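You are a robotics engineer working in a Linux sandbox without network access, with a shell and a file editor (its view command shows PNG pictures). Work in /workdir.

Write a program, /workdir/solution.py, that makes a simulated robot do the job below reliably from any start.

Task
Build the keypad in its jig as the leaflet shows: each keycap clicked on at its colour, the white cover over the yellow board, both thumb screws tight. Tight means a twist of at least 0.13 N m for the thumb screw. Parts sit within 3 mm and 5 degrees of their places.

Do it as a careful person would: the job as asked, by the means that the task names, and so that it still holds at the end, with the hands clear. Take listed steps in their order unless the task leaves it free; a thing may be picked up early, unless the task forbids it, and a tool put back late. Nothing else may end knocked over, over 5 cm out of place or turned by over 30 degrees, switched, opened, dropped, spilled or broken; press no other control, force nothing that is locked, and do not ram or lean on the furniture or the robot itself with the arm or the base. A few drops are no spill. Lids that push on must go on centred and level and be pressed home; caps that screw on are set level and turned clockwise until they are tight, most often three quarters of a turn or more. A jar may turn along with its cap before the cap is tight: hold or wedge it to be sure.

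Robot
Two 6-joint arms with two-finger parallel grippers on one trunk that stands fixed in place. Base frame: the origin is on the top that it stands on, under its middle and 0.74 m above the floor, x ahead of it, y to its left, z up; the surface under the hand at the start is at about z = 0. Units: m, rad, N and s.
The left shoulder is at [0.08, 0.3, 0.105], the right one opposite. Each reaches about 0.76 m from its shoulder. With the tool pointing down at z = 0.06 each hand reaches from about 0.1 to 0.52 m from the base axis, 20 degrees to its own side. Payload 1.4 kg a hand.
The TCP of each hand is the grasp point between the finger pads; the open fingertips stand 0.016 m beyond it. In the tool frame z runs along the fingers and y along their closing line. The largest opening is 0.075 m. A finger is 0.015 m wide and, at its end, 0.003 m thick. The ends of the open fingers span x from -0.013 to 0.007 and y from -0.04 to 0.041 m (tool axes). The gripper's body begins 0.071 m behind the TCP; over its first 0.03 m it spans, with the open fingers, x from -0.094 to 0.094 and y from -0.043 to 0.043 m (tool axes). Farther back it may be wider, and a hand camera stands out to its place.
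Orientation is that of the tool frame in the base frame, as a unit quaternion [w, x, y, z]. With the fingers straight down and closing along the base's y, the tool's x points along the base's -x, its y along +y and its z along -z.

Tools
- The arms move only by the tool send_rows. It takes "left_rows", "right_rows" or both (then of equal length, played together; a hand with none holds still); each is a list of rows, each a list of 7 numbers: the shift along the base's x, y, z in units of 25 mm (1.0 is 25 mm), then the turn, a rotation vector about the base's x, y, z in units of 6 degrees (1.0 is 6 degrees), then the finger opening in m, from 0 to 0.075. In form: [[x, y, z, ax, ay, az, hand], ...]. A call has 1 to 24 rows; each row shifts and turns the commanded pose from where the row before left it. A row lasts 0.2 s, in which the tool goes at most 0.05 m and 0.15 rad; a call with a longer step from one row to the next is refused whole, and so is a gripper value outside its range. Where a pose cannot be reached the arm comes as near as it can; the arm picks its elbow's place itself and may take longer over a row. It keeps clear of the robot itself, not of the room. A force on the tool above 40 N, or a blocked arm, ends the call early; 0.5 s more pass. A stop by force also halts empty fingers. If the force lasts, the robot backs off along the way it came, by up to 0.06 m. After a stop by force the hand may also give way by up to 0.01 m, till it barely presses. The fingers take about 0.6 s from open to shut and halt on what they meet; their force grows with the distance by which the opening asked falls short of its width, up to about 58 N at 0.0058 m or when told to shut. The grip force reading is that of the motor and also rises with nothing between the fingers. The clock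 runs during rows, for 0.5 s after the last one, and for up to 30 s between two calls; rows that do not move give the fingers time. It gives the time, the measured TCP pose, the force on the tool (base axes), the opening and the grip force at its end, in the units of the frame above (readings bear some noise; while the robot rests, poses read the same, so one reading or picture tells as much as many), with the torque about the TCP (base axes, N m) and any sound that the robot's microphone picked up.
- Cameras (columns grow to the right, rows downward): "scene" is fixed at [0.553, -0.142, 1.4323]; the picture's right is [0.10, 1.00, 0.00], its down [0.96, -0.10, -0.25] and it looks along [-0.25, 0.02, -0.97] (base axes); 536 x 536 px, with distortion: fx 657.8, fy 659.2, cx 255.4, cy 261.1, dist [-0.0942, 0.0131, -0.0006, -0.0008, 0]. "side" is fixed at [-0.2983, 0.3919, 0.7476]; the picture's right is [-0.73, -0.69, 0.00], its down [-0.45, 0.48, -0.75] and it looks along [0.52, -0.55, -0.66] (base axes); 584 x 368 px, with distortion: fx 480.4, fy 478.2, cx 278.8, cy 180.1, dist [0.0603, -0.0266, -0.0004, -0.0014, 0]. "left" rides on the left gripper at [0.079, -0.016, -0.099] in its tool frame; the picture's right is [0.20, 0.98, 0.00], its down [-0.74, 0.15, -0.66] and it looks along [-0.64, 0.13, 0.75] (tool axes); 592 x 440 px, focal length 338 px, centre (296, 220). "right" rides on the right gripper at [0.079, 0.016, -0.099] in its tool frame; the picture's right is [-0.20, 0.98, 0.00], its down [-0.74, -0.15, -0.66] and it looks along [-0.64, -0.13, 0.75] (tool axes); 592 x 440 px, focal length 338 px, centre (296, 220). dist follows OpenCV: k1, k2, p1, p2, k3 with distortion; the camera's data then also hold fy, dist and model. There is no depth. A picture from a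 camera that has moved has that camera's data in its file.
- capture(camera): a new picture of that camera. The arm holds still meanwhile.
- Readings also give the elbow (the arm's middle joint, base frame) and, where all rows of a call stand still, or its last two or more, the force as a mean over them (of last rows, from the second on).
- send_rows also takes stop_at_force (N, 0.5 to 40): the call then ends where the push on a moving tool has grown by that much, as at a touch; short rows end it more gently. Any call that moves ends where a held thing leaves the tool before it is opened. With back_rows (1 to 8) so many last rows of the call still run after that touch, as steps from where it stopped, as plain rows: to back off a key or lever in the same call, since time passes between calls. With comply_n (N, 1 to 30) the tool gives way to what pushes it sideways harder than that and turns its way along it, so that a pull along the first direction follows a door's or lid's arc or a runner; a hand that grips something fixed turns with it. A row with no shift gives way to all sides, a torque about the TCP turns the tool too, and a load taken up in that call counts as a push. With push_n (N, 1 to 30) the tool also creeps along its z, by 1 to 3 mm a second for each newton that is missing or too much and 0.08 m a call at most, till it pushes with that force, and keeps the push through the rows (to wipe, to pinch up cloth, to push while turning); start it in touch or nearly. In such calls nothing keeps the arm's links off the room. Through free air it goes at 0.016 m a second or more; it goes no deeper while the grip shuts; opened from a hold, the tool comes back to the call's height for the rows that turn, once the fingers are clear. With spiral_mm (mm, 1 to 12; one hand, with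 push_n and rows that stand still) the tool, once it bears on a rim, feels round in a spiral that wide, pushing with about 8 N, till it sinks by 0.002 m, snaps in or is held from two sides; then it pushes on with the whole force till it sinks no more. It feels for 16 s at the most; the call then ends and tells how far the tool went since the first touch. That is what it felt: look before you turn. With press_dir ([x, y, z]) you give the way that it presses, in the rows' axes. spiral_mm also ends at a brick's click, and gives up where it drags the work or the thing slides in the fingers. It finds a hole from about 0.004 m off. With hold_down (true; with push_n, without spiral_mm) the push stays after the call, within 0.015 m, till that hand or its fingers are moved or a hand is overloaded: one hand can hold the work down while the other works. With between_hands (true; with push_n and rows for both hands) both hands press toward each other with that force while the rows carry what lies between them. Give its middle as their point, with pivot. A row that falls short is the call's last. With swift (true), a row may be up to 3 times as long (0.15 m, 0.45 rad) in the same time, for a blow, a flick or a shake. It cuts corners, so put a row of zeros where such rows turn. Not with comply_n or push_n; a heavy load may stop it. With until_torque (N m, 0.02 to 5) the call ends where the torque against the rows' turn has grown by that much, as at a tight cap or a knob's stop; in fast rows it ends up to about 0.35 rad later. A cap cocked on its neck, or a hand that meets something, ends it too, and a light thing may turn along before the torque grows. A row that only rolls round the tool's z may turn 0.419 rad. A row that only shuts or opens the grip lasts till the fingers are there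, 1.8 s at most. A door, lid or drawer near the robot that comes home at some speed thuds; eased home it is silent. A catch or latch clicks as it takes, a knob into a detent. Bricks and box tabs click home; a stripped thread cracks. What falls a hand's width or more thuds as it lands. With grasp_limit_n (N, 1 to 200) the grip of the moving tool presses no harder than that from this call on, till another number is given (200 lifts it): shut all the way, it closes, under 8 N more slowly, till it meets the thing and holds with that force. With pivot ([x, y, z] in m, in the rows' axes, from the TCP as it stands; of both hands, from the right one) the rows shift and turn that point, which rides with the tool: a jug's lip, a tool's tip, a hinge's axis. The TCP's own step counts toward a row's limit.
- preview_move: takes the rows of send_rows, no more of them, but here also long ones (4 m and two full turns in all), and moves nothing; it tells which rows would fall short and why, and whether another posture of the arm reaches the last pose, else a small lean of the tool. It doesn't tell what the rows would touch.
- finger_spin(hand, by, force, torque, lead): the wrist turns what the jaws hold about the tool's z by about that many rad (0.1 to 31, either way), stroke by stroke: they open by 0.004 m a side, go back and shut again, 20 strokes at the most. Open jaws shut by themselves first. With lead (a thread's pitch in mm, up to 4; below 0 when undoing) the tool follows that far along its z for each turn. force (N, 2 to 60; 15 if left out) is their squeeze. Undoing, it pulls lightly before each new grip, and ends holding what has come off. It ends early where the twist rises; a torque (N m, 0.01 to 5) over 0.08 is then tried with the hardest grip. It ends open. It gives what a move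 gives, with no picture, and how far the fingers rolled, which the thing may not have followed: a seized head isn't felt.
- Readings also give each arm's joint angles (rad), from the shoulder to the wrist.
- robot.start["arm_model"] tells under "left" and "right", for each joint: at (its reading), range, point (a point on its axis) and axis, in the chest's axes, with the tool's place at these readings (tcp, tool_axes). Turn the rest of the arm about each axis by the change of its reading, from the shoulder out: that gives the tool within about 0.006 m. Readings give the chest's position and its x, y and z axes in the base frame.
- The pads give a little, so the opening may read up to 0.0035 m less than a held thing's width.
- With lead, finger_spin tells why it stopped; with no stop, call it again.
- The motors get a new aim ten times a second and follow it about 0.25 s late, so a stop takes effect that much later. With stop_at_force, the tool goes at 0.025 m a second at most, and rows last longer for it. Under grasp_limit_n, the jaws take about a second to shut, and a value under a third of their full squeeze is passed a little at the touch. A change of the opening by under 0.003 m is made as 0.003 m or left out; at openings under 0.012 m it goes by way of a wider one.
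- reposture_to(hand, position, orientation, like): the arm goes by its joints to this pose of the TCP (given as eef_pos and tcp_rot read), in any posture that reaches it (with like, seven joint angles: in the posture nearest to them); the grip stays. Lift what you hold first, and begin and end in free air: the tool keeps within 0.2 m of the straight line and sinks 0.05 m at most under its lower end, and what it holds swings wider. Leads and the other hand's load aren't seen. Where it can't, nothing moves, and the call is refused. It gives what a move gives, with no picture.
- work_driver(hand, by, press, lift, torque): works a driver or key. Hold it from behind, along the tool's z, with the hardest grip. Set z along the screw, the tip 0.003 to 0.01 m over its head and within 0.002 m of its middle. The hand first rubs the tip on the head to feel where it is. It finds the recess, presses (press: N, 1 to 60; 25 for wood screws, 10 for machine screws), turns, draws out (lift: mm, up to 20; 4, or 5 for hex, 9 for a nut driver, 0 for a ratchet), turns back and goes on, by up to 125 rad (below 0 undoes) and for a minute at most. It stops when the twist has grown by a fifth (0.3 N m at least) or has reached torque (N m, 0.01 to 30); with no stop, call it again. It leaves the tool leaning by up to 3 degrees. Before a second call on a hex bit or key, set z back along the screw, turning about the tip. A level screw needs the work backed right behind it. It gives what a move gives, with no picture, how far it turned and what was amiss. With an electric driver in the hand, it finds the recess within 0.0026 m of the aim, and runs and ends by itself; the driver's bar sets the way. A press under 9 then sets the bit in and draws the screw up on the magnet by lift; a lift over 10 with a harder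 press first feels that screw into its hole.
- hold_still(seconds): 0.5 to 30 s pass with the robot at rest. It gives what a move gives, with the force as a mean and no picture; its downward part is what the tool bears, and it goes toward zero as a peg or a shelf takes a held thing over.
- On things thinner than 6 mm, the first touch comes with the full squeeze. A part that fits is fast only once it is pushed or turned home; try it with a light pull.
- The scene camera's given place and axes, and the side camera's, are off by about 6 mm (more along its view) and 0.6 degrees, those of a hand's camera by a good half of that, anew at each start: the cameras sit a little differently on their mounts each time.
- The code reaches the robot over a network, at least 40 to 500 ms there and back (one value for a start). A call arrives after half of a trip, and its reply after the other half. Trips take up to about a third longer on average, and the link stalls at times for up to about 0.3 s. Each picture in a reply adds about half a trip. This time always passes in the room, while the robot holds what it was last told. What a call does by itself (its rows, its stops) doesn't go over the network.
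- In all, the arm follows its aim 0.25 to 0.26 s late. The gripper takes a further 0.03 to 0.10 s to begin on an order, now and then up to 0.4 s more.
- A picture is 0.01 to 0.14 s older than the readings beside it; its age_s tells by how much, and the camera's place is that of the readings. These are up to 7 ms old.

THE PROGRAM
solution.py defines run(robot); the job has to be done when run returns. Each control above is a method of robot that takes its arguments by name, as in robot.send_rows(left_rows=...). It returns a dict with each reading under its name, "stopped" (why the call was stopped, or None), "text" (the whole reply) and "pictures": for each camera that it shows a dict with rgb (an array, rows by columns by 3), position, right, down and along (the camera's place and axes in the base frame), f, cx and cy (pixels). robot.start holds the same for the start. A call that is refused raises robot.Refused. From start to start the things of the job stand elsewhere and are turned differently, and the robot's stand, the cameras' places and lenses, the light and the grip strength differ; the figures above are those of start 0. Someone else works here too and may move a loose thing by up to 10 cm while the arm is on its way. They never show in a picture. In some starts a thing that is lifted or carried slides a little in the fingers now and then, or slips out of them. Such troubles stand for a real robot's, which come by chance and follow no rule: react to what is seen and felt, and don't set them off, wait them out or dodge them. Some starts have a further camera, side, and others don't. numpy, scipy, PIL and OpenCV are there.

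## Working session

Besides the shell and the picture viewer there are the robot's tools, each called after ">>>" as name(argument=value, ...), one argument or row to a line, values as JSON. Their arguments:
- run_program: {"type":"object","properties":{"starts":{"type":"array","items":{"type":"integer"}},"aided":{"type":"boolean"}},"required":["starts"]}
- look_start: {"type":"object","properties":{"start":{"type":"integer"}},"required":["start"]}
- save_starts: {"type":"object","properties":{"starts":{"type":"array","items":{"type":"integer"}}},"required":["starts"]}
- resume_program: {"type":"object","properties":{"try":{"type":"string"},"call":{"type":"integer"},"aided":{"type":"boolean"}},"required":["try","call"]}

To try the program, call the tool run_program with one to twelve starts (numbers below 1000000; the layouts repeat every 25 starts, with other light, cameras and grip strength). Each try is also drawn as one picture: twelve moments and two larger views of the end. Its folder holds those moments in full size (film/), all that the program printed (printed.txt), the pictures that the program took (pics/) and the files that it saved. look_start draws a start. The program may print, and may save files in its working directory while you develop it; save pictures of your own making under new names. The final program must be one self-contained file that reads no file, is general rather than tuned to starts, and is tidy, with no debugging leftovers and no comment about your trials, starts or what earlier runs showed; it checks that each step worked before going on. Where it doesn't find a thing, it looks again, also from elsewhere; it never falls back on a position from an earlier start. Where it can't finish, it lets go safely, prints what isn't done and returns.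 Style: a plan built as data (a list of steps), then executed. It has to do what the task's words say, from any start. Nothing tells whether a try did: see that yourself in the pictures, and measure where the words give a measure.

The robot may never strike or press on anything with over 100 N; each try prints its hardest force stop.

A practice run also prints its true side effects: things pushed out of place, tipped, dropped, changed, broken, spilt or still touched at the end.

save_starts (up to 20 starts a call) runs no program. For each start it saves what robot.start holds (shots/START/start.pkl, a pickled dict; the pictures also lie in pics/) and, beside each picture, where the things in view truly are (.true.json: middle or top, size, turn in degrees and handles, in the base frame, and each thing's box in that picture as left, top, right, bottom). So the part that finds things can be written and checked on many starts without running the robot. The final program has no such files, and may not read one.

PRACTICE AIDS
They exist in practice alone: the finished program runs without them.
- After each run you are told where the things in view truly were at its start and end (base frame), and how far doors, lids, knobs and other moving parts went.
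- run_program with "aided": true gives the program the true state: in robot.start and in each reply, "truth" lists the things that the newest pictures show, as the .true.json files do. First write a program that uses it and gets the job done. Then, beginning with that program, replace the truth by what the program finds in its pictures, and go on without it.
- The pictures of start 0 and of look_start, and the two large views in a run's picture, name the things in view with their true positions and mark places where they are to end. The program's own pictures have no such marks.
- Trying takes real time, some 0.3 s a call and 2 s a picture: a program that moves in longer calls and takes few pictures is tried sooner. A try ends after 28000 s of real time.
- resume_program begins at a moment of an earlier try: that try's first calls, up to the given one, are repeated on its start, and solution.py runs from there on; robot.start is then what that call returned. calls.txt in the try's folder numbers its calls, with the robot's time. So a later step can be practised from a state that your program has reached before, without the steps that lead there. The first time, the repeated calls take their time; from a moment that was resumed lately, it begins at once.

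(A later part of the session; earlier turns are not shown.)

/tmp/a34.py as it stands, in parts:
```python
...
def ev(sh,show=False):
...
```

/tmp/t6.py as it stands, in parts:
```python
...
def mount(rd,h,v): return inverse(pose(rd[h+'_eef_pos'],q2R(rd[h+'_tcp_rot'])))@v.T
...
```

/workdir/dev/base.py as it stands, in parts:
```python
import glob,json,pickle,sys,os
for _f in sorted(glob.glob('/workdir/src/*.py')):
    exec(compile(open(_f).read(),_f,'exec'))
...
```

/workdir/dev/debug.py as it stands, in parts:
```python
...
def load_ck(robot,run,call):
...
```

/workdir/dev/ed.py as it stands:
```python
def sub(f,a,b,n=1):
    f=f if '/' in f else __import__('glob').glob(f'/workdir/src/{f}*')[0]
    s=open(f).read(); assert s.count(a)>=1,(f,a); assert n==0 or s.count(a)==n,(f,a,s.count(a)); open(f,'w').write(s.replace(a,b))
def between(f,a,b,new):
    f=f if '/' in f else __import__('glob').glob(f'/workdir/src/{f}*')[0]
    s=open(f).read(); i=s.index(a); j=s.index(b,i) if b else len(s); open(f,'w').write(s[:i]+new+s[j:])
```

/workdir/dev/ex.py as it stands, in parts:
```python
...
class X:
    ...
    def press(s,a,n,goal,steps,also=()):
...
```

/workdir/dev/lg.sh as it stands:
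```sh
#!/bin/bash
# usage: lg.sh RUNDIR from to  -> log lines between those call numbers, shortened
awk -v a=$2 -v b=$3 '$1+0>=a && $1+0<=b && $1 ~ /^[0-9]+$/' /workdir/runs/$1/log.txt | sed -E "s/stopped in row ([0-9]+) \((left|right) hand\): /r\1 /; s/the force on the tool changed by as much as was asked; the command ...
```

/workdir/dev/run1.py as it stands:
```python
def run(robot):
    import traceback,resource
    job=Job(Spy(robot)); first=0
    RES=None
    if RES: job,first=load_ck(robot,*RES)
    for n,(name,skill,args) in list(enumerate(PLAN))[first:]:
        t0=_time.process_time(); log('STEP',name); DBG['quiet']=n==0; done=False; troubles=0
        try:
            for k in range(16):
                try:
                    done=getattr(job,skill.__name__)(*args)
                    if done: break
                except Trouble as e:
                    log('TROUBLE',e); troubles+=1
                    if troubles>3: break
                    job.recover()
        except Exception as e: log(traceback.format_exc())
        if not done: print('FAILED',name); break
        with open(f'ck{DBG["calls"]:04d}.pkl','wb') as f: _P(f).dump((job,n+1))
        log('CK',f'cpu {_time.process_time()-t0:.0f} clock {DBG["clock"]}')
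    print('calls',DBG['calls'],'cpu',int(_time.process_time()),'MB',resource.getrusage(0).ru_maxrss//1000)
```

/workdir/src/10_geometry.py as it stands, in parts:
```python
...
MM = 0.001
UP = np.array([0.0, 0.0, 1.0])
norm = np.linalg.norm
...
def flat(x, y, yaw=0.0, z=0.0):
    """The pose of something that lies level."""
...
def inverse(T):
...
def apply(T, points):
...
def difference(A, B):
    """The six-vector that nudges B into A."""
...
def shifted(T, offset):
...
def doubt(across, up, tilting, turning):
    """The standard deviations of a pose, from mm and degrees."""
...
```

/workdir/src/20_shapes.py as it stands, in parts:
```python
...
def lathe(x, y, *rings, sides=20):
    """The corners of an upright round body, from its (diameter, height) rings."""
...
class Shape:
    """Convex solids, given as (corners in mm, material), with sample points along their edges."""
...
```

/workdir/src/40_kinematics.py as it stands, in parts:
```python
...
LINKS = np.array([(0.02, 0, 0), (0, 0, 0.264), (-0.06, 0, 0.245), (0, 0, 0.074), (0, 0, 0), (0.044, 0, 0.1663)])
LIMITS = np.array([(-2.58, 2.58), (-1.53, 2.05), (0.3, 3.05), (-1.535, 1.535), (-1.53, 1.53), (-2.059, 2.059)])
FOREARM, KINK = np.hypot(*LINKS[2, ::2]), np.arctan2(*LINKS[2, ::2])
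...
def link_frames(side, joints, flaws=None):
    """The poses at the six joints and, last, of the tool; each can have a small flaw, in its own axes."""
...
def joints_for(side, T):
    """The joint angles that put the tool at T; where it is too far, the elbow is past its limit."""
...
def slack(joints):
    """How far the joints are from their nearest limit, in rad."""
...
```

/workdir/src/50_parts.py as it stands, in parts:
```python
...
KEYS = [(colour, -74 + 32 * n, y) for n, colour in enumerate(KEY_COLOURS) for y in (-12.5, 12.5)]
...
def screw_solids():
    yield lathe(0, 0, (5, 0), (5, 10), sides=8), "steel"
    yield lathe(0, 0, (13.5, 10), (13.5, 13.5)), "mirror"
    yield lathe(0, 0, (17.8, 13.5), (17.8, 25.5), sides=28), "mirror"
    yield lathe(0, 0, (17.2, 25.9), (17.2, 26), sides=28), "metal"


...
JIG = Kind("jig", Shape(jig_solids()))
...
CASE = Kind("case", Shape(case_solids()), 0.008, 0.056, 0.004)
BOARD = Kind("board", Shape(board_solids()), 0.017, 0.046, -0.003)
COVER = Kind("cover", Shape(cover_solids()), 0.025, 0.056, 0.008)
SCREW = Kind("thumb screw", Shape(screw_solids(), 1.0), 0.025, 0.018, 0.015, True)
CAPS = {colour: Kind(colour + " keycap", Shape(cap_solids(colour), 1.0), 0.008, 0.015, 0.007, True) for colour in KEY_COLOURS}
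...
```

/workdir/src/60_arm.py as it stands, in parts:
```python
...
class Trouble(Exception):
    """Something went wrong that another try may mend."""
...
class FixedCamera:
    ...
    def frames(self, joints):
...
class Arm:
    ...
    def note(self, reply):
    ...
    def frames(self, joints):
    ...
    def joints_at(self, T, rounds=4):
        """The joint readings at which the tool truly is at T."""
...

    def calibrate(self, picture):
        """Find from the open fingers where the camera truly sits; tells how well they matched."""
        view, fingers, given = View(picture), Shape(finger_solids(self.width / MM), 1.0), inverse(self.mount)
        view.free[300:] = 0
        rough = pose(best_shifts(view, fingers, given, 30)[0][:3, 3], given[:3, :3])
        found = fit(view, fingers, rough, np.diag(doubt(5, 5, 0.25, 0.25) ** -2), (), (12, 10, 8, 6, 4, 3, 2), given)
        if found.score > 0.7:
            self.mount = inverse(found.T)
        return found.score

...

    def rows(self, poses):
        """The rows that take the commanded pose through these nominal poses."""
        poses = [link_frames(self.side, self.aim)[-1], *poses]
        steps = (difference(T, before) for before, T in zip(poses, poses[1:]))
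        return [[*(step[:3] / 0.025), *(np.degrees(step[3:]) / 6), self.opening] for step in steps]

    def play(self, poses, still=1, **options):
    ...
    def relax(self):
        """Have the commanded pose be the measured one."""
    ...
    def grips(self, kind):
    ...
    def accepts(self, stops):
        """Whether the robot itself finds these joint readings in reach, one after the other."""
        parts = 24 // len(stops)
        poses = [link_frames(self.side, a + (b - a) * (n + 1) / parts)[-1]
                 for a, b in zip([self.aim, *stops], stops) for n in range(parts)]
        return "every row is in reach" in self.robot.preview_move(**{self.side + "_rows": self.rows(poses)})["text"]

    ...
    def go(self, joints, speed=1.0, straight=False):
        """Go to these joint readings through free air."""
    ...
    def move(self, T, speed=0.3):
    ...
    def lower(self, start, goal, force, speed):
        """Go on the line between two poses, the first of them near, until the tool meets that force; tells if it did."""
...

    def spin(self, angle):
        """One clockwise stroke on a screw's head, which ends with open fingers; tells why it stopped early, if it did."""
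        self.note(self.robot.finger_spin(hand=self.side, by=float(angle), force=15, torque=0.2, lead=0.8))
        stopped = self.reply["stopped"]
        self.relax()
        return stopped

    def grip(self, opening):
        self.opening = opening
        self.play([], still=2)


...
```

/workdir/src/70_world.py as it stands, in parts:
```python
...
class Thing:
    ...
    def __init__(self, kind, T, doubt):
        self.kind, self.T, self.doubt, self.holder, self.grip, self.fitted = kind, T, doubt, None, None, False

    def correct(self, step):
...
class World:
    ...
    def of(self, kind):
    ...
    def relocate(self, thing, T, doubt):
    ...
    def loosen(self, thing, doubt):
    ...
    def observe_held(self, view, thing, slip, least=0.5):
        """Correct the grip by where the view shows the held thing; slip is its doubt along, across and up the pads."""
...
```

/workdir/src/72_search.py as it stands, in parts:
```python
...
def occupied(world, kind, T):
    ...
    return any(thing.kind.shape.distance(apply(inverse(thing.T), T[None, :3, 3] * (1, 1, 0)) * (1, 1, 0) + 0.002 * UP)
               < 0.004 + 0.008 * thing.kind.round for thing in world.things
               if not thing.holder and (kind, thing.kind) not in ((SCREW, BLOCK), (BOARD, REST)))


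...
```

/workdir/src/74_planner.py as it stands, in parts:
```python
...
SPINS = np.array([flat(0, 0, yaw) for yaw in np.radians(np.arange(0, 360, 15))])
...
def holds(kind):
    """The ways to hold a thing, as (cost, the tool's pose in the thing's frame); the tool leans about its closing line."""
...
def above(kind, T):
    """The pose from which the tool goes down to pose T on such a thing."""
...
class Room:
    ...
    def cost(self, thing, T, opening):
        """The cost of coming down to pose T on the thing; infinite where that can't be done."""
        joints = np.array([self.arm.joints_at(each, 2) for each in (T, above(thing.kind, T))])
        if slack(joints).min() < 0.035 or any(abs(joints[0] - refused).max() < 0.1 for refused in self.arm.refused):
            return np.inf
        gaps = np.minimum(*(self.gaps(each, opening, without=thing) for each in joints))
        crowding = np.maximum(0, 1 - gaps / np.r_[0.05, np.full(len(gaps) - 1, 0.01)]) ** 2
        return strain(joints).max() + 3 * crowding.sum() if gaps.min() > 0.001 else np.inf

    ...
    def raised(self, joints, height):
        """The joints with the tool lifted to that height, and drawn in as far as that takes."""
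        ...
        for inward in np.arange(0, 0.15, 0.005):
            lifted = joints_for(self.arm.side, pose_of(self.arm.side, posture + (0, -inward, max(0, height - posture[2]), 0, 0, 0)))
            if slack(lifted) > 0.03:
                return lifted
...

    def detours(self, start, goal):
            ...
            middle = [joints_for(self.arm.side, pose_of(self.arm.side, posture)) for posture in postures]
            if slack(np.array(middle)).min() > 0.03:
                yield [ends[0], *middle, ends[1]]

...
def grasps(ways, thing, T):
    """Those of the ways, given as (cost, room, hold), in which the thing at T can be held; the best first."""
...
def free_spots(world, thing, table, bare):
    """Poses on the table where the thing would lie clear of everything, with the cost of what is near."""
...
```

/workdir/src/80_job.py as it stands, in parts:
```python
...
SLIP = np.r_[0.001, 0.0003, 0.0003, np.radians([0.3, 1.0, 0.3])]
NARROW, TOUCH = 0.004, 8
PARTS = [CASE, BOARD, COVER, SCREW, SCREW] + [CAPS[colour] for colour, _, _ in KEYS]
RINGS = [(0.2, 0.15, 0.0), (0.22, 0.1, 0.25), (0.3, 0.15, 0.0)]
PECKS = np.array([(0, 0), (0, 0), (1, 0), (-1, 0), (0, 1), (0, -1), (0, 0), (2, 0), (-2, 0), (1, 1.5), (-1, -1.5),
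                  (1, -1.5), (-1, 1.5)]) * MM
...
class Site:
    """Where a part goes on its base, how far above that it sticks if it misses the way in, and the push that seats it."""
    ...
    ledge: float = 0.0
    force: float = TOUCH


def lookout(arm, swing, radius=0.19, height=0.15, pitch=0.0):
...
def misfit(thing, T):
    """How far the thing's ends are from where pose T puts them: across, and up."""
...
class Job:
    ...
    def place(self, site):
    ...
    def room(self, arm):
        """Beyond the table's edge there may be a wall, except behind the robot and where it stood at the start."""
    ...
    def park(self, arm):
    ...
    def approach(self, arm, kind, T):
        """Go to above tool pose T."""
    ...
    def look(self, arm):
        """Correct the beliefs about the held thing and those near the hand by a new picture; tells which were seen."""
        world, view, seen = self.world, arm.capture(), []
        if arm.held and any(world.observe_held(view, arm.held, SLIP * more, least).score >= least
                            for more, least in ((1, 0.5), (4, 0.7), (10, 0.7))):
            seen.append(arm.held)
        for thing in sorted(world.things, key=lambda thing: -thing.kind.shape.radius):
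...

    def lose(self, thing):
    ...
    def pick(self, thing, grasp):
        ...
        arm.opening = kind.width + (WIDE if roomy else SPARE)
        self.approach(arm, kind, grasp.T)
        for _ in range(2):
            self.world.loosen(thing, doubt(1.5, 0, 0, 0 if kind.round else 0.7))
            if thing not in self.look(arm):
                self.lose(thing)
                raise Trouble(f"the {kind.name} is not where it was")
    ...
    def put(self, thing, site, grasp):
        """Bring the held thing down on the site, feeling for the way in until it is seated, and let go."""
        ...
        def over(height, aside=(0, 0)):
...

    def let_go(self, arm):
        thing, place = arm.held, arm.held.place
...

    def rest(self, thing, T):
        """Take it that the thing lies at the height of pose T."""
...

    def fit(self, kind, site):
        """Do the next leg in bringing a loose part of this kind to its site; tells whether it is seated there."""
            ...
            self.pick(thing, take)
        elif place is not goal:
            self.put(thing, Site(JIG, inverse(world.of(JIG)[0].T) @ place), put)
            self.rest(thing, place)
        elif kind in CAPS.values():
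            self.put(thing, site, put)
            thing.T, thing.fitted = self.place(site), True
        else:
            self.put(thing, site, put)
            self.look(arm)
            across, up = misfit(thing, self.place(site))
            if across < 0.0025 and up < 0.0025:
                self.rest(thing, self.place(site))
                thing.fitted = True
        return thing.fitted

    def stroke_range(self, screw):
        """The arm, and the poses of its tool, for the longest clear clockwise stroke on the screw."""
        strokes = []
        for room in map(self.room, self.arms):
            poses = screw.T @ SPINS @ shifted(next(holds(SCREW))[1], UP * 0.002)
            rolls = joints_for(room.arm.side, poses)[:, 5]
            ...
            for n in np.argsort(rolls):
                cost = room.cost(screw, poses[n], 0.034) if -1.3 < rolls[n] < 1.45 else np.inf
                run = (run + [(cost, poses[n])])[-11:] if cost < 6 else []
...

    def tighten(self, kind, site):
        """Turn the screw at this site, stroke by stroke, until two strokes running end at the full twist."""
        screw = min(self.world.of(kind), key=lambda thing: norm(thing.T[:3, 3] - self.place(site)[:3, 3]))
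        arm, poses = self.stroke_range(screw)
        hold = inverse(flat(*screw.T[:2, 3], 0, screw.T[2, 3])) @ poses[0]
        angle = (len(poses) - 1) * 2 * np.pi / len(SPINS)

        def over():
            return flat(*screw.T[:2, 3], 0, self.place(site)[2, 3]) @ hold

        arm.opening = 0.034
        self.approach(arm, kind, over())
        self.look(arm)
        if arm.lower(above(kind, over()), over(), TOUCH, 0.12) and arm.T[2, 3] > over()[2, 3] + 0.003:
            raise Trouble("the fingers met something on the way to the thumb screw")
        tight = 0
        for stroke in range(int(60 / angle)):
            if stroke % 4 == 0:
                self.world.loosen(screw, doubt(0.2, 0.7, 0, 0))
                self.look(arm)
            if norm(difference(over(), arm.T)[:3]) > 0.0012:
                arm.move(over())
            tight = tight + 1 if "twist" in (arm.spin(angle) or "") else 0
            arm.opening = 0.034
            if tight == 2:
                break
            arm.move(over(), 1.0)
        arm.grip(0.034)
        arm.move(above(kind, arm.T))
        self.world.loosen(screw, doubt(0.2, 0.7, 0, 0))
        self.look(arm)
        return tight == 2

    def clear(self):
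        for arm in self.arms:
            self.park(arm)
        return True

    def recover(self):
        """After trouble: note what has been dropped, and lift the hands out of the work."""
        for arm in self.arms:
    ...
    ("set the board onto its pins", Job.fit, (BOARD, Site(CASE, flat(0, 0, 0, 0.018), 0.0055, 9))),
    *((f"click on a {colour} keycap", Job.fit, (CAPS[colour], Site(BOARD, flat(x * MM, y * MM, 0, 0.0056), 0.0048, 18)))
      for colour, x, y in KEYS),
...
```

View /tmp/v.png

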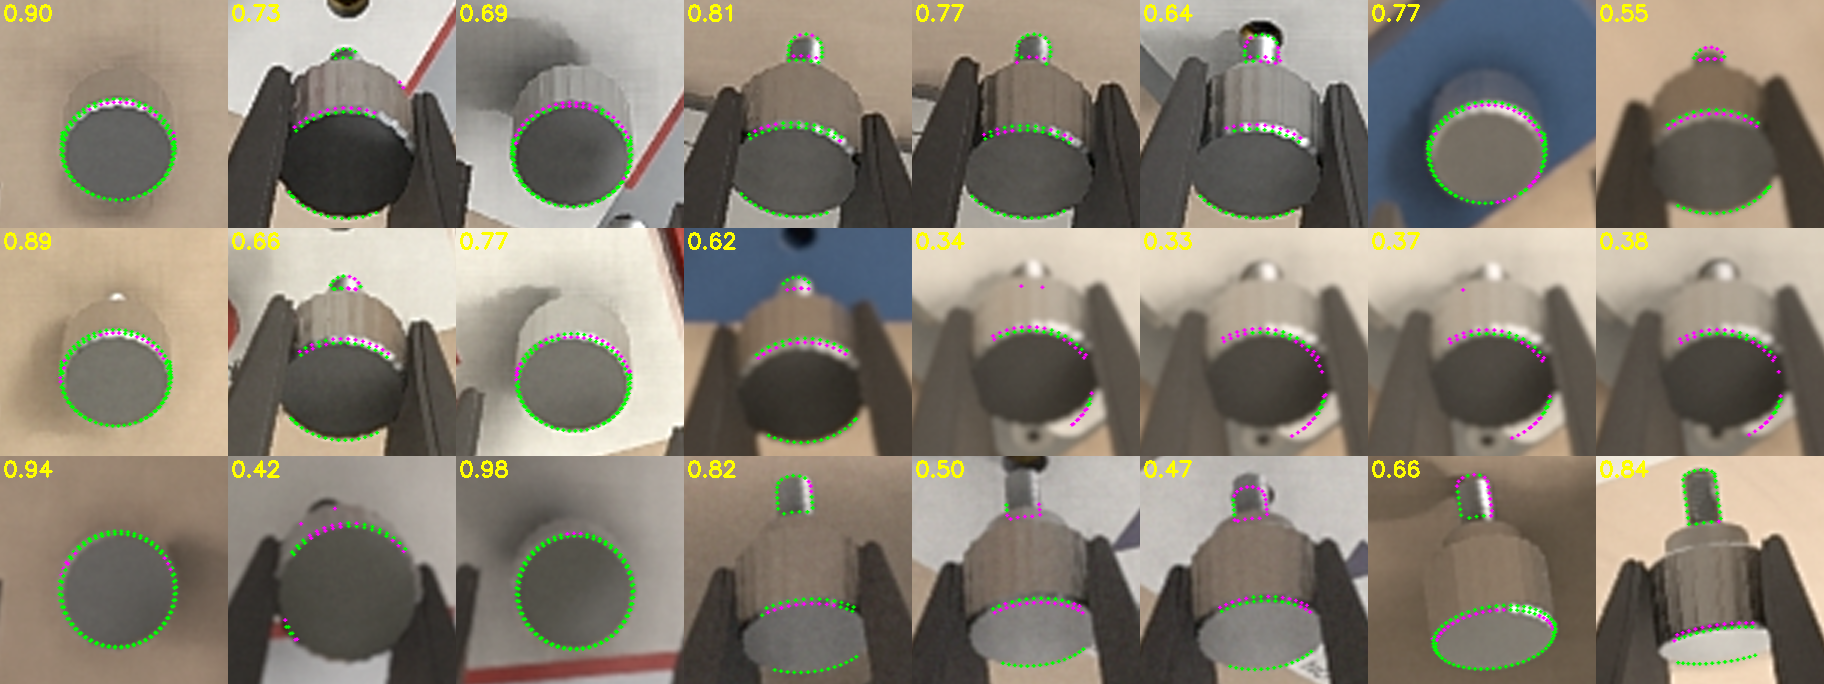

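```bash
cd /workdir; dev/lg.sh 025_start8 333 346 170;echo ...; dev/lg.sh 025_start8 386 408 190
```

```text
 335 look jig 0.90 cover 0.83 thumb 0.79 off [ 0.2 -0.3 3.5][ 0. 0. -0.] TRUE [-1. 0. 4.5] tilt 0,0
 336 lowered [ 0.4 -0.6 -0.3][-0.2 0.2 0.5] [-0.1 -0.4 1.9]
 337 look jig 0.91 cover 0.81 thumb 0.54 off [ 0. -0. 3.7][ 0. 0. -0.] TRUE [-1. 0. 4.5] tilt 0,0
 337 spin from [-0. -0.1 29.1] left by 2.62 q6 -1.27
 338 call finger_spin {'fingers rolled': 2.618, 'strokes': 2}
 339 spin to [ 2.9 1.6 28.3] 0.0279 q6 1.04
 340 spin from [ 0.1 -0.1 30. ] left by 2.62 q6 -1.27
 341 call finger_spin {'fingers rolled': 2.618, 'strokes': 2}
 342 spin to [ 4. 3.4 30.4] 0.0277 q6 1.04
 343 spin from [-0.6 -0.8 29.8] left by 2.62 q6 -1.27
 344 call finger_spin {'fingers rolled': 2.618, 'strokes': 2}
 345 spin to [ 2.9 4.6 29.8] 0.0279 q6 1.04
...
 386 spin to [ 0.4 4.5 31.4] 0.0277 q6 1.03
 388 spin from [ 1.9 0.6 33. ] left by 2.62 q6 -1.26
 389 call finger_spin {'fingers rolled': 2.618, 'strokes': 2}
 390 spin to [ 2.4 5.3 33.6] 0.0277 q6 1.06
 392 spin from [ 0. 0.8 31.9] left by 2.62 q6 -1.26
 393 call finger_spin {'fingers rolled': 2.618, 'strokes': 2}
 394 spin to [ 1.2 3.2 31.2] 0.0277 q6 1.05
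 396 spin from [-0.2 0.9 30.5] left by 2.62 q6 -1.26
 397 call finger_spin {'stopped': 'the twist at the wrist rose to the torque asked for', 'fingers rolled': 1.361, 'strokes': 3}
 398 spin to [ 2.8 -2.1 31.2] 0.0277 q6 0.24
 400 look jig 0.88 cover 0.87 thumb 0.75 off [-0. -0.1 0. ][-0. 0. -0.] TRUE [-1. 0. 0.5] tilt 0,0
 401 spin from [-1.5 0.9 32.1] left by 2.62 q6 -1.26
 402 call finger_spin {'stopped': 'the twist at the wrist rose to the torque asked for', 'fingers rolled': 1.676, 'strokes': 3}
 403 spin to [-2. -0.9 30.6] 0.0268 q6 -0.20
 406 look jig 0.93 cover 0.99 case 0.83 thumb 0.83 off [ 0.1 -0.1 -0.2][-0. 0. -0.] TRUE [ 0. -1. 0.5] tilt 0,0
 406 CK cpu 2 clock 804.7
 406 STEP tighten the second thumb screw
```

```bash
cd /workdir; grep -h 'finger_spin' runs/025_start2/log.txt | sed -E 's/^ *([0-9]+) +call finger_spin /\1 /' | sed -E "s/the twist at the wrist rose to the torque asked for/TWIST/" | cut -c1-130 | head -34
```

```text
432 {'fingers rolled': 2.618, 'strokes': 2}
436 {'fingers rolled': 2.618, 'strokes': 2}
440 {'fingers rolled': 2.618, 'strokes': 2}
444 {'fingers rolled': 2.618, 'strokes': 2}
449 {'fingers rolled': 2.618, 'strokes': 2}
453 {'fingers rolled': 2.618, 'strokes': 2}
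457 {'fingers rolled': 2.618, 'strokes': 2}
461 {'fingers rolled': 2.618, 'strokes': 2}
465 {'fingers rolled': 2.618, 'strokes': 2}
469 {'fingers rolled': 2.618, 'strokes': 2}
473 {'fingers rolled': 2.618, 'strokes': 2}
476 {'fingers rolled': 2.618, 'strokes': 2}
480 {'fingers rolled': 2.618, 'strokes': 2}
484 {'fingers rolled': 2.618, 'strokes': 2}
488 {'stopped': 'TWIST', 'fingers rolled': 1.902, 'strokes': 3}
492 {'fingers rolled': 2.618, 'strokes': 2}
496 {'fingers rolled': 2.618, 'strokes': 2}
500 {'fingers rolled': 2.618, 'strokes': 2}
504 {'fingers rolled': 2.618, 'strokes': 2}
508 {'fingers rolled': 2.618, 'strokes': 2}
512 {'fingers rolled': 2.618, 'strokes': 3}
516 {'fingers rolled': 2.618, 'strokes': 2}
528 {'fingers rolled': 2.618, 'strokes': 2}
531 {'fingers rolled': 2.618, 'strokes': 3}
535 {'fingers rolled': 2.618, 'strokes': 2}
538 {'fingers rolled': 2.618, 'strokes': 2}
543 {'fingers rolled': 2.618, 'strokes': 2}
547 {'fingers rolled': 2.618, 'strokes': 2}
551 {'fingers rolled': 2.618, 'strokes': 2}
555 {'fingers rolled': 2.618, 'strokes': 2}
559 {'fingers rolled': 2.618, 'strokes': 2}
563 {'fingers rolled': 2.618, 'strokes': 2}
567 {'fingers rolled': 2.618, 'strokes': 2}
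571 {'fingers rolled': 2.618, 'strokes': 2}
```

```bash
cd /workdir/dev; python3 - <<'EOF'
from ed import *
sub('50','''    yield lathe(0, 0, (5, 0), (5, 10), sides=8), "steel"
    yield lathe(0, 0, (13.5, 10), (13.5, 13.5)), "mirror"
    yield lathe(0, 0, (17.8, 13.5), (17.8, 25.5), sides=28), "mirror"
    yield lathe(0, 0, (17.2, 25.9), (17.2, 26), sides=28), "metal"''','''    yield lathe(0, 0, (5, 0), (5, 10), sides=8), "mirror"
    yield lathe(0, 0, (13.5, 10), (17.8, 13.5), (17.8, 24.5), (17.2, 25.9), sides=28), "mirror"
    yield lathe(0, 0, (17.2, 25.9), (17.2, 26), sides=28), "metal"''')
EOF
cat > /tmp/a36.py <<'EOF'
exec(open('/tmp/a34.py').read().split("if __name__")[0])
D=[d for d in D if not (d['run']=='025_start3' and d['call']>470 and d['held'] and 0)]
def model(d=17.2,dh=17.8,st='mirror',hm='mirror'):
    return Shape([(lathe(0,0,(5,0),(5,10),sides=8),st),(lathe(0,0,(13.5,10),(dh,13.5),(dh,24.5),(d,25.9),sides=28),hm),(lathe(0,0,(d,25.9),(d,26),sides=28),'metal')],1.0)
for k in (dict(),dict(st='steel'),dict(d=16.8),dict(d=17.5),dict(d=17.2,dh=17.2),dict(d=16.8,dh=16.8),dict(d=16.5,dh=16.5),dict(d=17.5,dh=17.5)): print(k,ev(model(**k)))
ev(model(dh=17.2),True)
EOF
python3 /tmp/a36.py
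```

```text
57
{} held 0.741 min 0.30 free 0.893 min 0.64
{'st': 'steel'} held 0.668 min 0.30 free 0.867 min 0.64
{'d': 16.8} held 0.762 min 0.33 free 0.879 min 0.53
{'d': 17.5} held 0.715 min 0.27 free 0.881 min 0.66
{'d': 17.2, 'dh': 17.2} held 0.740 min 0.33 free 0.883 min 0.61
{'d': 16.8, 'dh': 16.8} held 0.745 min 0.24 free 0.878 min 0.44
{'d': 16.5, 'dh': 16.5} held 0.761 min 0.20 free 0.850 min 0.44
{'d': 17.5, 'dh': 17.5} held 0.715 min 0.27 free 0.869 min 0.64
```

View /tmp/v.png

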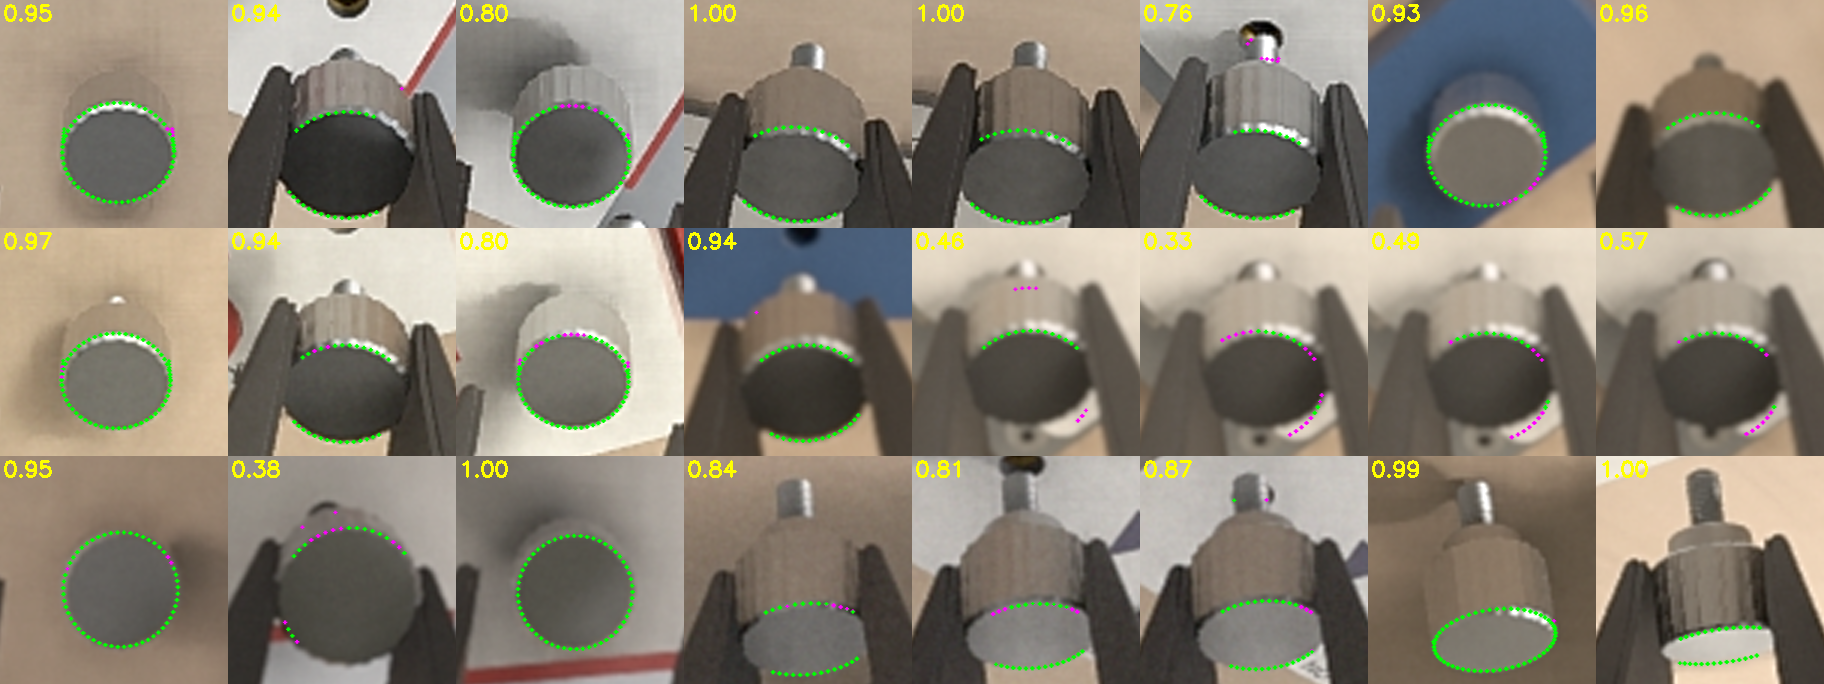

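```bash
cd /workdir/dev; cat t25.py sv.py tp.py
```

```text
import sys,time; sys.path.insert(0,'/workdir/dev')
from sv import *
f=lambda T:f'({T[0,3]*1e3:.0f},{T[1,3]*1e3:.0f},{T[2,3]*1e3:.0f},{np.degrees(heading(T)):.0f})'
verbose='v' in sys.argv
os.makedirs('/workdir/dev/worlds',exist_ok=True)
for n in [int(a) for a in sys.argv[1:] if a.isdigit()] or starts():
    r,arms,cam,w,allv,truth=load(n); P=lambda v:posture_of(v.eye.side,link_frames(v.eye.side,v.joints)[-1])
    views=allv[:3]+[v for v in allv[3:] if v.joints is None or (P(v)[1]<0.225 and P(v)[2]>0.135)]
    for e in (*arms.values(),cam): e.hue=table_hue(w,[v for v in views if v.eye is e])
    t0=time.time(); LOG.clear(); miss=[]
    table=Overhead(w,views,0).table(); miss+=search(w,views,[JIG],within(table,CELLS)>0.02)
    o=Overhead(w,views,0); table=o.table(); on=within(table,CELLS)>0.02
    ls,T=o.leaflet(w.of(JIG)[0]); w.add(LEAFLET,T,doubt(5,0.2,0.05,1))
    for wanted in ([CASE,BOARD,COVER,BLOCK],[SCREW]*2+[*CAPS.values()]*2): left=search(w,views,wanted,on); miss+=left
    first=[k.name for k in miss if k is not BLOCK]
    if first: miss=search(w,allv,[k for k in miss if k is not BLOCK],on)
    out=[]; pairs=[]
    for t in w.things:
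        c=[q for q in truth if q['name'].endswith({'case':'keypad case','board':'keypad board'}.get(t.kind.name,t.kind.name))]
        if c: Q=apply(t.T,(0.0065*(t.kind is CASE),0,0)); pairs.append((t,Q[:2],min(c,key=lambda q:norm(Q[:2]-q['centre'][:2]))))
    A=np.array([p[1] for p in pairs]); B=np.array([p[2]['centre'][:2] for p in pairs]); ok=norm(A-B,axis=1)<0.03; a0,b0=A[ok].mean(0),B[ok].mean(0)
    th=np.arctan2(np.cross(A[ok]-a0,B[ok]-b0).sum(),((A[ok]-a0)*(B[ok]-b0)).sum()); R=turn(UP*th)[:2,:2]
    for t,Q,q in pairs:
        e=norm(R@(Q-a0)+b0-q['centre'][:2])*1e3; dy=0 if t.kind.round else np.degrees(wrap(heading(t.T)+th-np.radians(q['yaw'])))
        if t.kind in (LEAFLET,BLOCK): dy=(dy+90)%180-90
        if e>4 or abs(dy)>2: out.append(f'{t.kind.name} ERR {e:.0f}mm {dy:.0f}d')
    print(n,'1st',first,'MISS',[k.name for k in miss],*out,f'leaf {ls:.2f} gland',*[np.round(np.sort(l)*100) for l in LOG if isinstance(l,list)],f'edge {table[:,1].min():.3f} {table[:,0].max():.3f}')
    if verbose: print('   ',*[f'{l[0][:6]} {l[1]} {l[2]} {l[3]};' for l in LOG if isinstance(l,tuple) and ('keycap' not in l[0] or max(l[3])<0.9)])
    pickle.dump(([(t.kind.name,t.T) for t in w.things],{h:a.error for h,a in arms.items()},o.bare>0.6,table),open(f'/workdir/dev/worlds/{n}.pkl','wb'))
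# offline access to survey data
from base import *
sys.path.insert(0,'/tmp')
def unpack(p):
    p=dict(p); p['rgb']=cv2.imdecode(p['rgb'],1); return p
class Fake:
    pass
def starts(): return sorted(int(f.split('_start')[1].split('/')[0]) for f in glob.glob('/workdir/runs/*/survey.pkl') if int(f.split('/')[3][:3])>=19)
def load(n):
    start,log=pickle.load(open(sorted(glob.glob(f'/workdir/runs/*_start{n}/survey.pkl'))[-1],'rb'))
    r=Fake(); r.start=dict(start,pictures={k:unpack(p) for k,p in start['pictures'].items()})
    arms={h:Arm(r,h) for h in SIDES}; cam=FixedCamera(r,'scene',list(arms.values())); views=[]
    views.append(cam.view_of(r.start['pictures']['scene']))
    for h,a in arms.items(): a.calibrate(r.start['pictures'][h]); views.append(a.view_of(r.start['pictures'][h]))
    truth={}
    for h,rep,p,tr in log:
        if h=='scene': v=cam.view_of(unpack(p))
        else: arms[h].note(rep); v=arms[h].view_of(unpack(p))
        views.append(v)
        for t in (tr['things'] if isinstance(tr,dict) else tr or []): truth[(t['name'],tuple(t['centre']))]=t
    return r,arms,cam,World([*arms.values(),cam]),views,list(truth.values())
import sys,time; sys.path.insert(0,'/workdir/dev')
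from maps import *
class FA(Arm):
    def __init__(s,side,err): s.side,s.error,s.held,s.refused=side,err,None,[]; s.joints=s.parked=joints_for(side,pose_of(side,(0,.19,.15,np.pi,0,0)))
def f(T): return f'({T[0,3]*1e3:.0f},{T[1,3]*1e3:.0f},{np.degrees(heading(T)):.0f})'
def g(gr,T):
    h=inverse(T)@gr.T; tip=apply(h,(0,0,TIP))
    return f'{gr.room.arm.side[0].upper()} c{gr.cost:.1f} l{np.degrees(np.arcsin(gr.T[2,0])):.0f} o{tip[0]*1e3:.0f}'
for n in [int(a) for a in sys.argv[1:] if a.isdigit()]:
    th,err,bare,table=pickle.load(open(f'/workdir/dev/worlds/{n+25}.pkl','rb'))
    arms=[FA(h,err[h]) for h in SIDES]; w=World([])
    for name,T in th: w.add(KINDS[name],T,doubt(1,1,1,1))
    if w.of(BOARD): w.add(REST,shifted(w.of(BOARD)[0].T,-UP*0.013),doubt(1,1,1,1))
    walls=np.vstack([table,[(-.25,.3),(-.25,-.3)]])
    bare=cv2.morphologyEx(np.uint8(bare),cv2.MORPH_CLOSE,np.ones((3,3)))>0
    for a,o in (arms,arms[::-1]):
        for sw in range(50,-1,-10):
            a.parked=a.joints=joints_for(a.side,pose_of(a.side,(np.radians(sw)*SIDES[a.side],.19,.15,np.pi,0,0)))
            if Room(w,a,o,walls).gaps(a.parked,0.03).min()>0.012: break
    steps=[(CASE,JIG,flat(0,0,0,.008)),(BOARD,CASE,flat(0,0,0,.018))]+[(CAPS[c],BOARD,flat(x*MM,y*MM,0,.0056)) for c,x,y in KEYS]+[(COVER,CASE,flat(0,0,0,.012))]+[(SCREW,COVER,flat(.106*e,0,0,.0165)) for e in ENDS]
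    done=set(); out=[]; t0=time.time(); holes=[w.of(COVER)[0]] if w.of(COVER) else []
    for kind,base,at in steps:
        if not w.of(base): out.append('NO '+base.name); continue
        goal=w.of(base)[0].T@at; loose=[t for t in w.of(kind) if t not in done]
        if not loose: out.append('NO '+kind.name); continue
        t=min(loose,key=lambda t:norm(t.T[:3,3]-goal[:3,3])); s=kind.name[:5]+':'
        def spots():
            if kind is SCREW:
                S=[w.of(COVER)[0].T@flat(.106*e,0,0,.0165) for e in ENDS]+[b.T@flat(.022*e,0,0,.004) for b in w.of(BLOCK) for e in ENDS]
                S=[T for T in S if all(norm(T[:2,3]-o.T[:2,3])>0.01 for o in w.of(SCREW))]
                a,c=free_spots(w,t,table,bare); return np.concatenate([S,a]),np.r_[np.zeros(len(S)),c+4]
            return free_spots(w,t,table,bare)
        for leg in range(3):
            t1=time.time()
            try: take,place,put=plan_move([Room(w,a,o,walls) for a,o in (arms,arms[::-1])],t,goal,spots)
            except Trouble as e: s+=' FAIL'+f(t.T); break
            s+=f' {g(take,t.T)}>{put.cost:.1f}'+('' if place is goal else f(place))+(f' [{time.time()-t1:.0f}s]' if time.time()-t1>3 else ''); 
            if not kind.round or 1:
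                m=np.zeros(bare.shape,np.uint8); cv2.fillConvexPoly(m,cv2.convexHull(np.int32((apply(t.T,kind.shape.corners)[:,1::-1]-CELLS[0,0,::-1])/CELL)),1); bare|=cv2.dilate(m,np.ones((15,15)))>0
            t.T=place
            if place is goal: break
        t.T=goal; done.add(t); out.append(s.replace(' l0','').replace(' l-0','').replace(' o0','').replace(' o-0',''))
    print(n,f'{time.time()-t0:.0f}s park',[round(np.degrees(a.parked[0])) for a in arms],' | '.join(out),flush=True)
```

```bash
cd /workdir/dev; python3 - <<'EOF'
from ed import *
sub('50','(17.2, 25.9), sides=28), "mirror"\n    yield lathe(0, 0, (17.2, 25.9), (17.2, 26)','(17, 25.9), sides=28), "mirror"\n    yield lathe(0, 0, (17, 25.9), (17, 26)')
sub('40','(0.3, 3.05)','(0.5, 3.05)')
sub('60','''    def calibrate(self, picture):''','''    def slack(self, joints):
        """How far both these readings and the joints that truly go with them are from the limits."""
        return min(slack(joints), slack(joints_for(self.side, self.frames(joints)[-1])))

    def calibrate(self, picture):''')
sub('60','''        poses = [link_frames(self.side, self.aim)[-1], *poses]
        steps = (difference(T, before) for before, T in zip(poses, poses[1:]))
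        return [[*(step[:3] / 0.025), *(np.degrees(step[3:]) / 6), self.opening] for step in steps]
''','''        rows = []
        for before, T in zip([link_frames(self.side, self.aim)[-1], *poses], poses):
            step = difference(T, before)
            parts = int(max(norm(step[:3]) / 0.0495, norm(step[3:]) / 0.149)) + 1 if short else 1
            rows += [[*(step[:3] / parts / 0.025), *(np.degrees(step[3:]) / parts / 6), self.opening]] * parts
        return rows
''')
sub('60','def rows(self, poses):','def rows(self, poses, short=True):')
sub('60','_rows": self.rows(poses)})["text"]','_rows": self.rows(poses, False)})["text"]')
between('60','    def spin(self, angle):','    def grip(self, opening):','''    def centred(self, T, angle):
        """The pose from which a roll by that angle keeps the tool nearest to T; the readings' axis is not the true one."""
        reading = link_frames(self.side, self.joints_at(T))[-1]
        passed = [self.frames(joints_for(self.side, reading @ flat(0, 0, part)))[-1][:3, 3] for part in np.linspace(0, angle, 5)]
        return shifted(T, T[:3, 3] - np.mean(passed, 0))

    def spin(self, angle):
        """One clockwise stroke on a screw's head, which ends with open fingers; tells why it stopped early, if it did."""
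        self.note(self.robot.finger_spin(hand=self.side, by=float(angle), force=30, torque=0.2, lead=0.8))
        stopped = self.reply["stopped"]
        self.relax()
        return stopped or ""

''')
sub('74','''        joints = np.array([self.arm.joints_at(each, 2) for each in (T, above(thing.kind, T))])
        if slack(joints).min() < 0.035 or any(abs(joints[0] - refused).max() < 0.1 for refused in self.arm.refused):
            return np.inf
        gaps = np.minimum(*(self.gaps(each, opening, without=thing) for each in joints))
''','''        poses = np.array([T, above(thing.kind, T)])
        joints = np.vstack([[self.arm.joints_at(each, 2) for each in poses], joints_for(self.arm.side, poses)])
        if slack(joints).min() < 0.035 or any(abs(joints[0] - refused).max() < 0.1 for refused in self.arm.refused):
            return np.inf
        gaps = np.minimum(*(self.gaps(each, opening, without=thing) for each in joints[:2]))
''')
sub('74','if slack(lifted) > 0.03:','if self.arm.slack(lifted) > 0.04:')
sub('74','if slack(np.array(middle)).min() > 0.03:','if min(map(self.arm.slack, middle)) > 0.04:')
sub('72','< 0.004 + 0.008 * thing.kind.round for','< 0.004 + 0.002 * kind.round + 0.006 * thing.kind.round for')
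sub('70','''        self.kind, self.T, self.doubt, self.holder, self.grip, self.fitted = kind, T, doubt, None, None, False
''','''        self.kind, self.T, self.doubt = kind, T, doubt
        self.holder, self.grip, self.fitted, self.turned = None, None, False, 0.0
''')
sub('80','''        if arm.held and any(world.observe_held(view, arm.held, SLIP * more, least).score >= least
                            for more, least in ((1, 0.5), (4, 0.7), (10, 0.7))):
''','''        if arm.held and any(world.observe_held(view, arm.held, SLIP * more, least).score >= least
                            for more, least in ((1, 0.5), (4, 0.75), (10, 0.75))[:3 - arm.held.kind.round]):
''')
sub('80','''        if thing not in self.look(arm):
            arm.lower(arm.T''','''        if thing not in self.look(arm) and not kind.round:
            arm.lower(arm.T''')
between('80','        self.approach(arm, kind, grasp.T)\n        self.look(arm)\n        for aside','    def let_go(self, arm):','''        def press(aside, force):
            if not arm.lower(over(lead_in, aside), over(-0.004 - force / 1500, aside), force, 0.03):
                arm.relax()

        self.approach(arm, kind, grasp.T)
        self.look(arm)
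        arm.heard = ""
        if kind is SCREW and site.ledge:  # Its depth is all that tells that it is in, so first touch down beside the hole.
            arm.move(over(lead_in, BESIDE), 0.2)
            press(BESIDE, TOUCH)
            self.feel(thing, site, site.ledge)
        for n, aside in enumerate(PECKS):
            for _ in range(3 * bool(site.ledge)):
                arm.move(over(lead_in), 0.2)
                self.world.loosen(self.world.of(site.base)[0], doubt(0.1, 0, 0, 0.03) * (site.base is not JIG))
                self.look(arm)
                if misfit(thing, self.place(site))[0] < 0.002:
                    break
            if not site.ledge:
                arm.move(over(0.008), 0.2)
            press(aside, site.force + 8 * (site.clicks and n > 0))
            if self.seated(thing, site):
                return self.let_go(arm)
            if kind.round:
                self.feel(thing, site, 0.0015)
        arm.refused.append(arm.joints_at(grasp.T))
        raise Trouble(f"the {kind.name} does not go home")

    def seated(self, thing, site):
        """Whether the held thing has gone home."""
        if not thing.kind.round:
            self.look(thing.holder)
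        height = misfit(thing, self.place(site))[1]
        if not site.ledge and height > 0.01:
            self.unsure = True
            raise Trouble(f"something lies where the {thing.kind.name} was to be set down")
        return "snap" in thing.holder.heard if site.clicks else not site.ledge or height < site.ledge / 2.5

    def feel(self, thing, site, lowest):
        """The held thing bears on the site, between that height and the ledge: correct its grip along the line of sight."""
        arm, height = thing.holder, misfit(thing, self.place(site))[1]
        sight = apply(thing.grip, UP * thing.kind.level) - arm.mount[:3, 3]
        share = (np.clip(height, lowest, site.ledge) - height) / (arm.T[2, :3] @ sight)
        thing.grip = shifted(thing.grip, sight * np.clip(share, -0.05, 0.05))

''')
sub('80','''    force: float = TOUCH
''','''    force: float = TOUCH
    clicks: bool = False
''')
sub('80','0.0056), 0.0048, 18)))','0.0056), 0.0048, 18, True)))')
sub('80','NARROW, TOUCH = 0.004, 8\n','NARROW, LOOSE, TOUCH = 0.004, 0.034, 8\nBESIDE = (0, 0.008)\n')
between('80','        elif place is not goal:','    def stroke_range','''        elif place is not goal:
            self.set_down(thing, place, put)
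        elif kind.round:
            self.put(thing, site, put)
            world.relocate(thing, self.place(site), doubt(1, 0.5, 0.05, 0.01))
            thing.fitted = True
        else:
            self.put(thing, site, put)
            self.look(arm)
            if max(misfit(thing, self.place(site))) < 0.0025:
                self.rest(thing, self.place(site))
                thing.fitted = True
        return thing.fitted

''')
sub('80','''    def fit(self, kind, site):''','''    def set_down(self, thing, place, grasp):
        self.put(thing, Site(JIG, inverse(self.world.of(JIG)[0].T) @ place), grasp)
        self.rest(thing, place)

    def fit(self, kind, site):''')
sub('80','poses = screw.T @ SPINS @ shifted(next(holds(SCREW))[1], UP * 0.002)','poses = T @ SPINS @ next(holds(SCREW))[1]')
sub('80','''    def stroke_range(self, screw):
        """The arm, and the poses of its tool, for the longest clear clockwise stroke on the screw."""''','''    def stroke_range(self, screw, T):
        """The arm, and the poses of its tool, for the longest clear clockwise stroke on the screw at T."""''')
sub('80','poses[n], 0.034)','poses[n], LOOSE)')
between('80','    def tighten(self, kind, site):',None,'''    def tighten(self, kind, site):
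        """Turn the screw at this site, stroke by stroke, until two strokes running end at the full twist."""
        goal = self.place(site)
        screw = next((thing for thing in self.world.of(kind) if thing.fitted and misfit(thing, goal)[0] < 0.01), None)
        if not screw:
            self.fit(kind, site)
            return False
        arm, poses = self.stroke_range(screw, shifted(goal, -0.0015 * UP))
        angle = min((len(poses) - 1) * 2 * np.pi / len(SPINS), 2.55)
        arm.opening = LOOSE
        self.approach(arm, kind, poses[0])
        self.look(arm)
        T = arm.centred(shifted(poses[0], (screw.T - goal)[:3, 3] * (1, 1, 0) + (self.place(site) - goal)[2, 3] * UP), angle)
        if arm.lower(above(kind, T), T, TOUCH, 0.12) and arm.T[2, 3] > T[2, 3] + 0.003:
            raise Trouble("the fingers met something on the way to the thumb screw")
        ends = ["", ""]
        while not all("twist" in end for end in ends[-2:]):
            if len(ends) * angle > 70:
                raise Trouble("the thumb screw does not get tight")
            arm.move(T, 1.0)
            if norm(difference(T, arm.T)[:3]) > 0.002:
                arm.move(T)
            ends.append(arm.spin(angle))
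            screw.turned += angle * (not ends[-1])
            if all("hold nothing" in end for end in ends[-2:]):
                self.lose(screw)
                raise Trouble("the thumb screw is not in its hole")
        arm.grip(LOOSE)
        arm.move(above(kind, arm.T))
        if screw.turned < 12:
            raise Trouble("the thumb screw binds before it is down")
        return True

    def clear(self):
        for arm in self.arms:
            self.park(arm)
        return True

    # ------------------------------------------------ when things go wrong

    def recover(self):
        """Note what has been dropped, and lift the hands out of the work."""
        for arm in self.arms:
            if arm.held and not arm.grips(arm.held.kind):
                self.lose(arm.held)
                arm.held = None
            height = arm.T[2, 3]
            if arm.away and height < 0.08:
                with suppress(Trouble, self.robot.Refused):
                    if not arm.held:
                        arm.grip(max(arm.opening, arm.width))
                    arm.go(self.room(arm).raised(arm.joints, min(height + 0.035, 0.085)), 0.2, True)

    def give_up(self):
        """Set down what is held on the nearest free spot, and take the hands away."""
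        for arm in self.arms:
            with suppress(Trouble, self.robot.Refused):
                thing = arm.held
                spots = free_spots(self.world, thing, self.table, self.bare)[0] if thing else []
                for spot in sorted(spots, key=lambda spot: norm(spot[:2, 3] - arm.T[:2, 3]))[:300]:
                    found = grasps([(0.0, self.room(arm), inverse(thing.grip))], thing, spot)
                    if found:
                        self.set_down(thing, spot, found[0])
                        break
            with suppress(Trouble, self.robot.Refused):
                self.park(arm)

    def carry_out(self, skill, arguments):
        """Work at one step until its skill finds it done; tells whether it came to that."""
        troubles = 0
        for _ in range(24):
            try:
                if skill(self, *arguments):
                    return True
            except (Trouble, self.robot.Refused) as trouble:
                print("Trouble:", trouble)
                self.recover()
                troubles += 1
                if troubles > 6:
                    break
        return False


# Each step: what it is, the skill that does it, and the skill's arguments.
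HOLES = {name: Site(COVER, flat(x, 0, 0, 0.0165), 0.0065) for name, x in (("first", -0.106), ("second", 0.106))}
PLAN = [
    ("find the parts", Job.survey, ()),
    ("set the case into the jig", Job.fit, (CASE, Site(JIG, flat(0, 0, 0, 0.008), 0.008, 14))),
    ("set the board onto its pins", Job.fit, (BOARD, Site(CASE, flat(0, 0, 0, 0.018), 0.0055, 9))),
    *((f"click on a {colour} keycap", Job.fit, (CAPS[colour], Site(BOARD, flat(x * MM, y * MM, 0, 0.0056), 0.0048, 18, True)))
      for colour, x, y in KEYS),
    ("put on the cover", Job.fit, (COVER, Site(CASE, flat(0, 0, 0, 0.012), 0.0066, 10))),
    *((f"put in the {name} thumb screw", Job.fit, (SCREW, site)) for name, site in HOLES.items()),
    *((f"tighten the {name} thumb screw", Job.tighten, (SCREW, site)) for name, site in HOLES.items()),
    ("take the hands away", Job.clear, ()),
]
''')
open('/workdir/src/90_run.py','w').write('''

def run(robot):
    job = Job(robot)
    for n, (name, skill, arguments) in enumerate(PLAN):
        if not job.carry_out(skill, arguments):
            job.give_up()
            print("Not done:", "; ".join(step[0] for step in PLAN[n:]))
            return
    print("The keypad is built.")
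''')
open('/workdir/dev/run1.py','w').write('''_rec=Job.recover
def _r(self):
    import sys; log('TROUBLE',sys.exc_info()[1]); DBG['quiet']=False; return _rec(self)
Job.recover=_r
def run(robot):
    import traceback,resource
    job=Job(Spy(robot)); first=0
    RES=None
    SKIP=()
    if RES: job,first=load_ck(robot,*RES)
    for n,(name,skill,args) in list(enumerate(PLAN))[first:]:
        if any(s in name for s in SKIP): continue
        t0=_time.process_time(); log('STEP',name); DBG['quiet']=n==0; done=False
        try:
            done=job.carry_out(getattr(Job,skill.__name__),args)
            if not done: log('GIVE UP'); job.give_up()
        except Exception as e: log(traceback.format_exc()); print('EXC',repr(e))
        if not done: print('FAILED',name); break
        with open(f'ck{DBG["calls"]:04d}.pkl','wb') as f: _P(f).dump((job,n+1))
        log('CK',f'cpu {_time.process_time()-t0:.0f} clock {DBG["clock"]}')
    print('calls',DBG['calls'],'cpu',int(_time.process_time()),'MB',resource.getrusage(0).ru_maxrss//1000)
''')
EOF
sed -i 's#src/\*.py#src/[0-8]*.py#' base.py; grep -n "glob.glob" base.py; cat maps.py | head -20
```

```text
2:for _f in sorted(glob.glob('/workdir/src/[0-8]*.py')):
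import sys; sys.path.insert(0,'/workdir/dev')
from base import *
KINDS={k.name:k for k in [JIG,LEAFLET,BLOCK,REST,CASE,BOARD,COVER,SCREW,*CAPS.values()]}
COL={'jig':(140,140,140),'leaflet':(150,200,220),'screw block':(200,100,40),'case':(60,60,60),'board':(0,200,230),'cover':(255,255,255),'thumb screw':(255,0,255),'board rest':(90,90,90)}
for c in KEY_COLOURS: COL[c+' keycap']=COLOURS[c][::-1]
def px(p,s): return np.stack([(0.75-p[...,1])*s,(0.72-p[...,0])*s],-1).round().astype(np.int32)
def drawmap(things,table,s=260,bare=None):
    im=np.full((int(0.87*s),int(1.5*s),3),100,np.uint8)
    cv2.fillConvexPoly(im,px(table,s),(150,180,200))
    for n,T in things:
        k=KINDS[n]; cv2.fillConvexPoly(im,cv2.convexHull(px(apply(T,k.shape.corners),s)),COL[n])
        if n in('jig','case','board','cover'): cv2.circle(im,tuple(map(int,px(apply(T,(0.12 if n!='board' else .08,0,0)),s))),3,(0,160,0),-1)
    for y in (-.3,.3):
        c=tuple(map(int,px(np.array([.06,y]),s))); cv2.circle(im,c,int(.036*s),(0,0,0),-1); cv2.circle(im,c,int(.46*s),(0,0,160),1)
    cv2.circle(im,tuple(map(int,px(np.zeros(2),s))),int(.048*s),(0,0,0),-1)
    return im
if __name__=='__main__':
    ims=[]
    for n in range(25,50):
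        th,err,bare,table=pickle.load(open(f'/workdir/dev/worlds/{n}.pkl','rb'))
```

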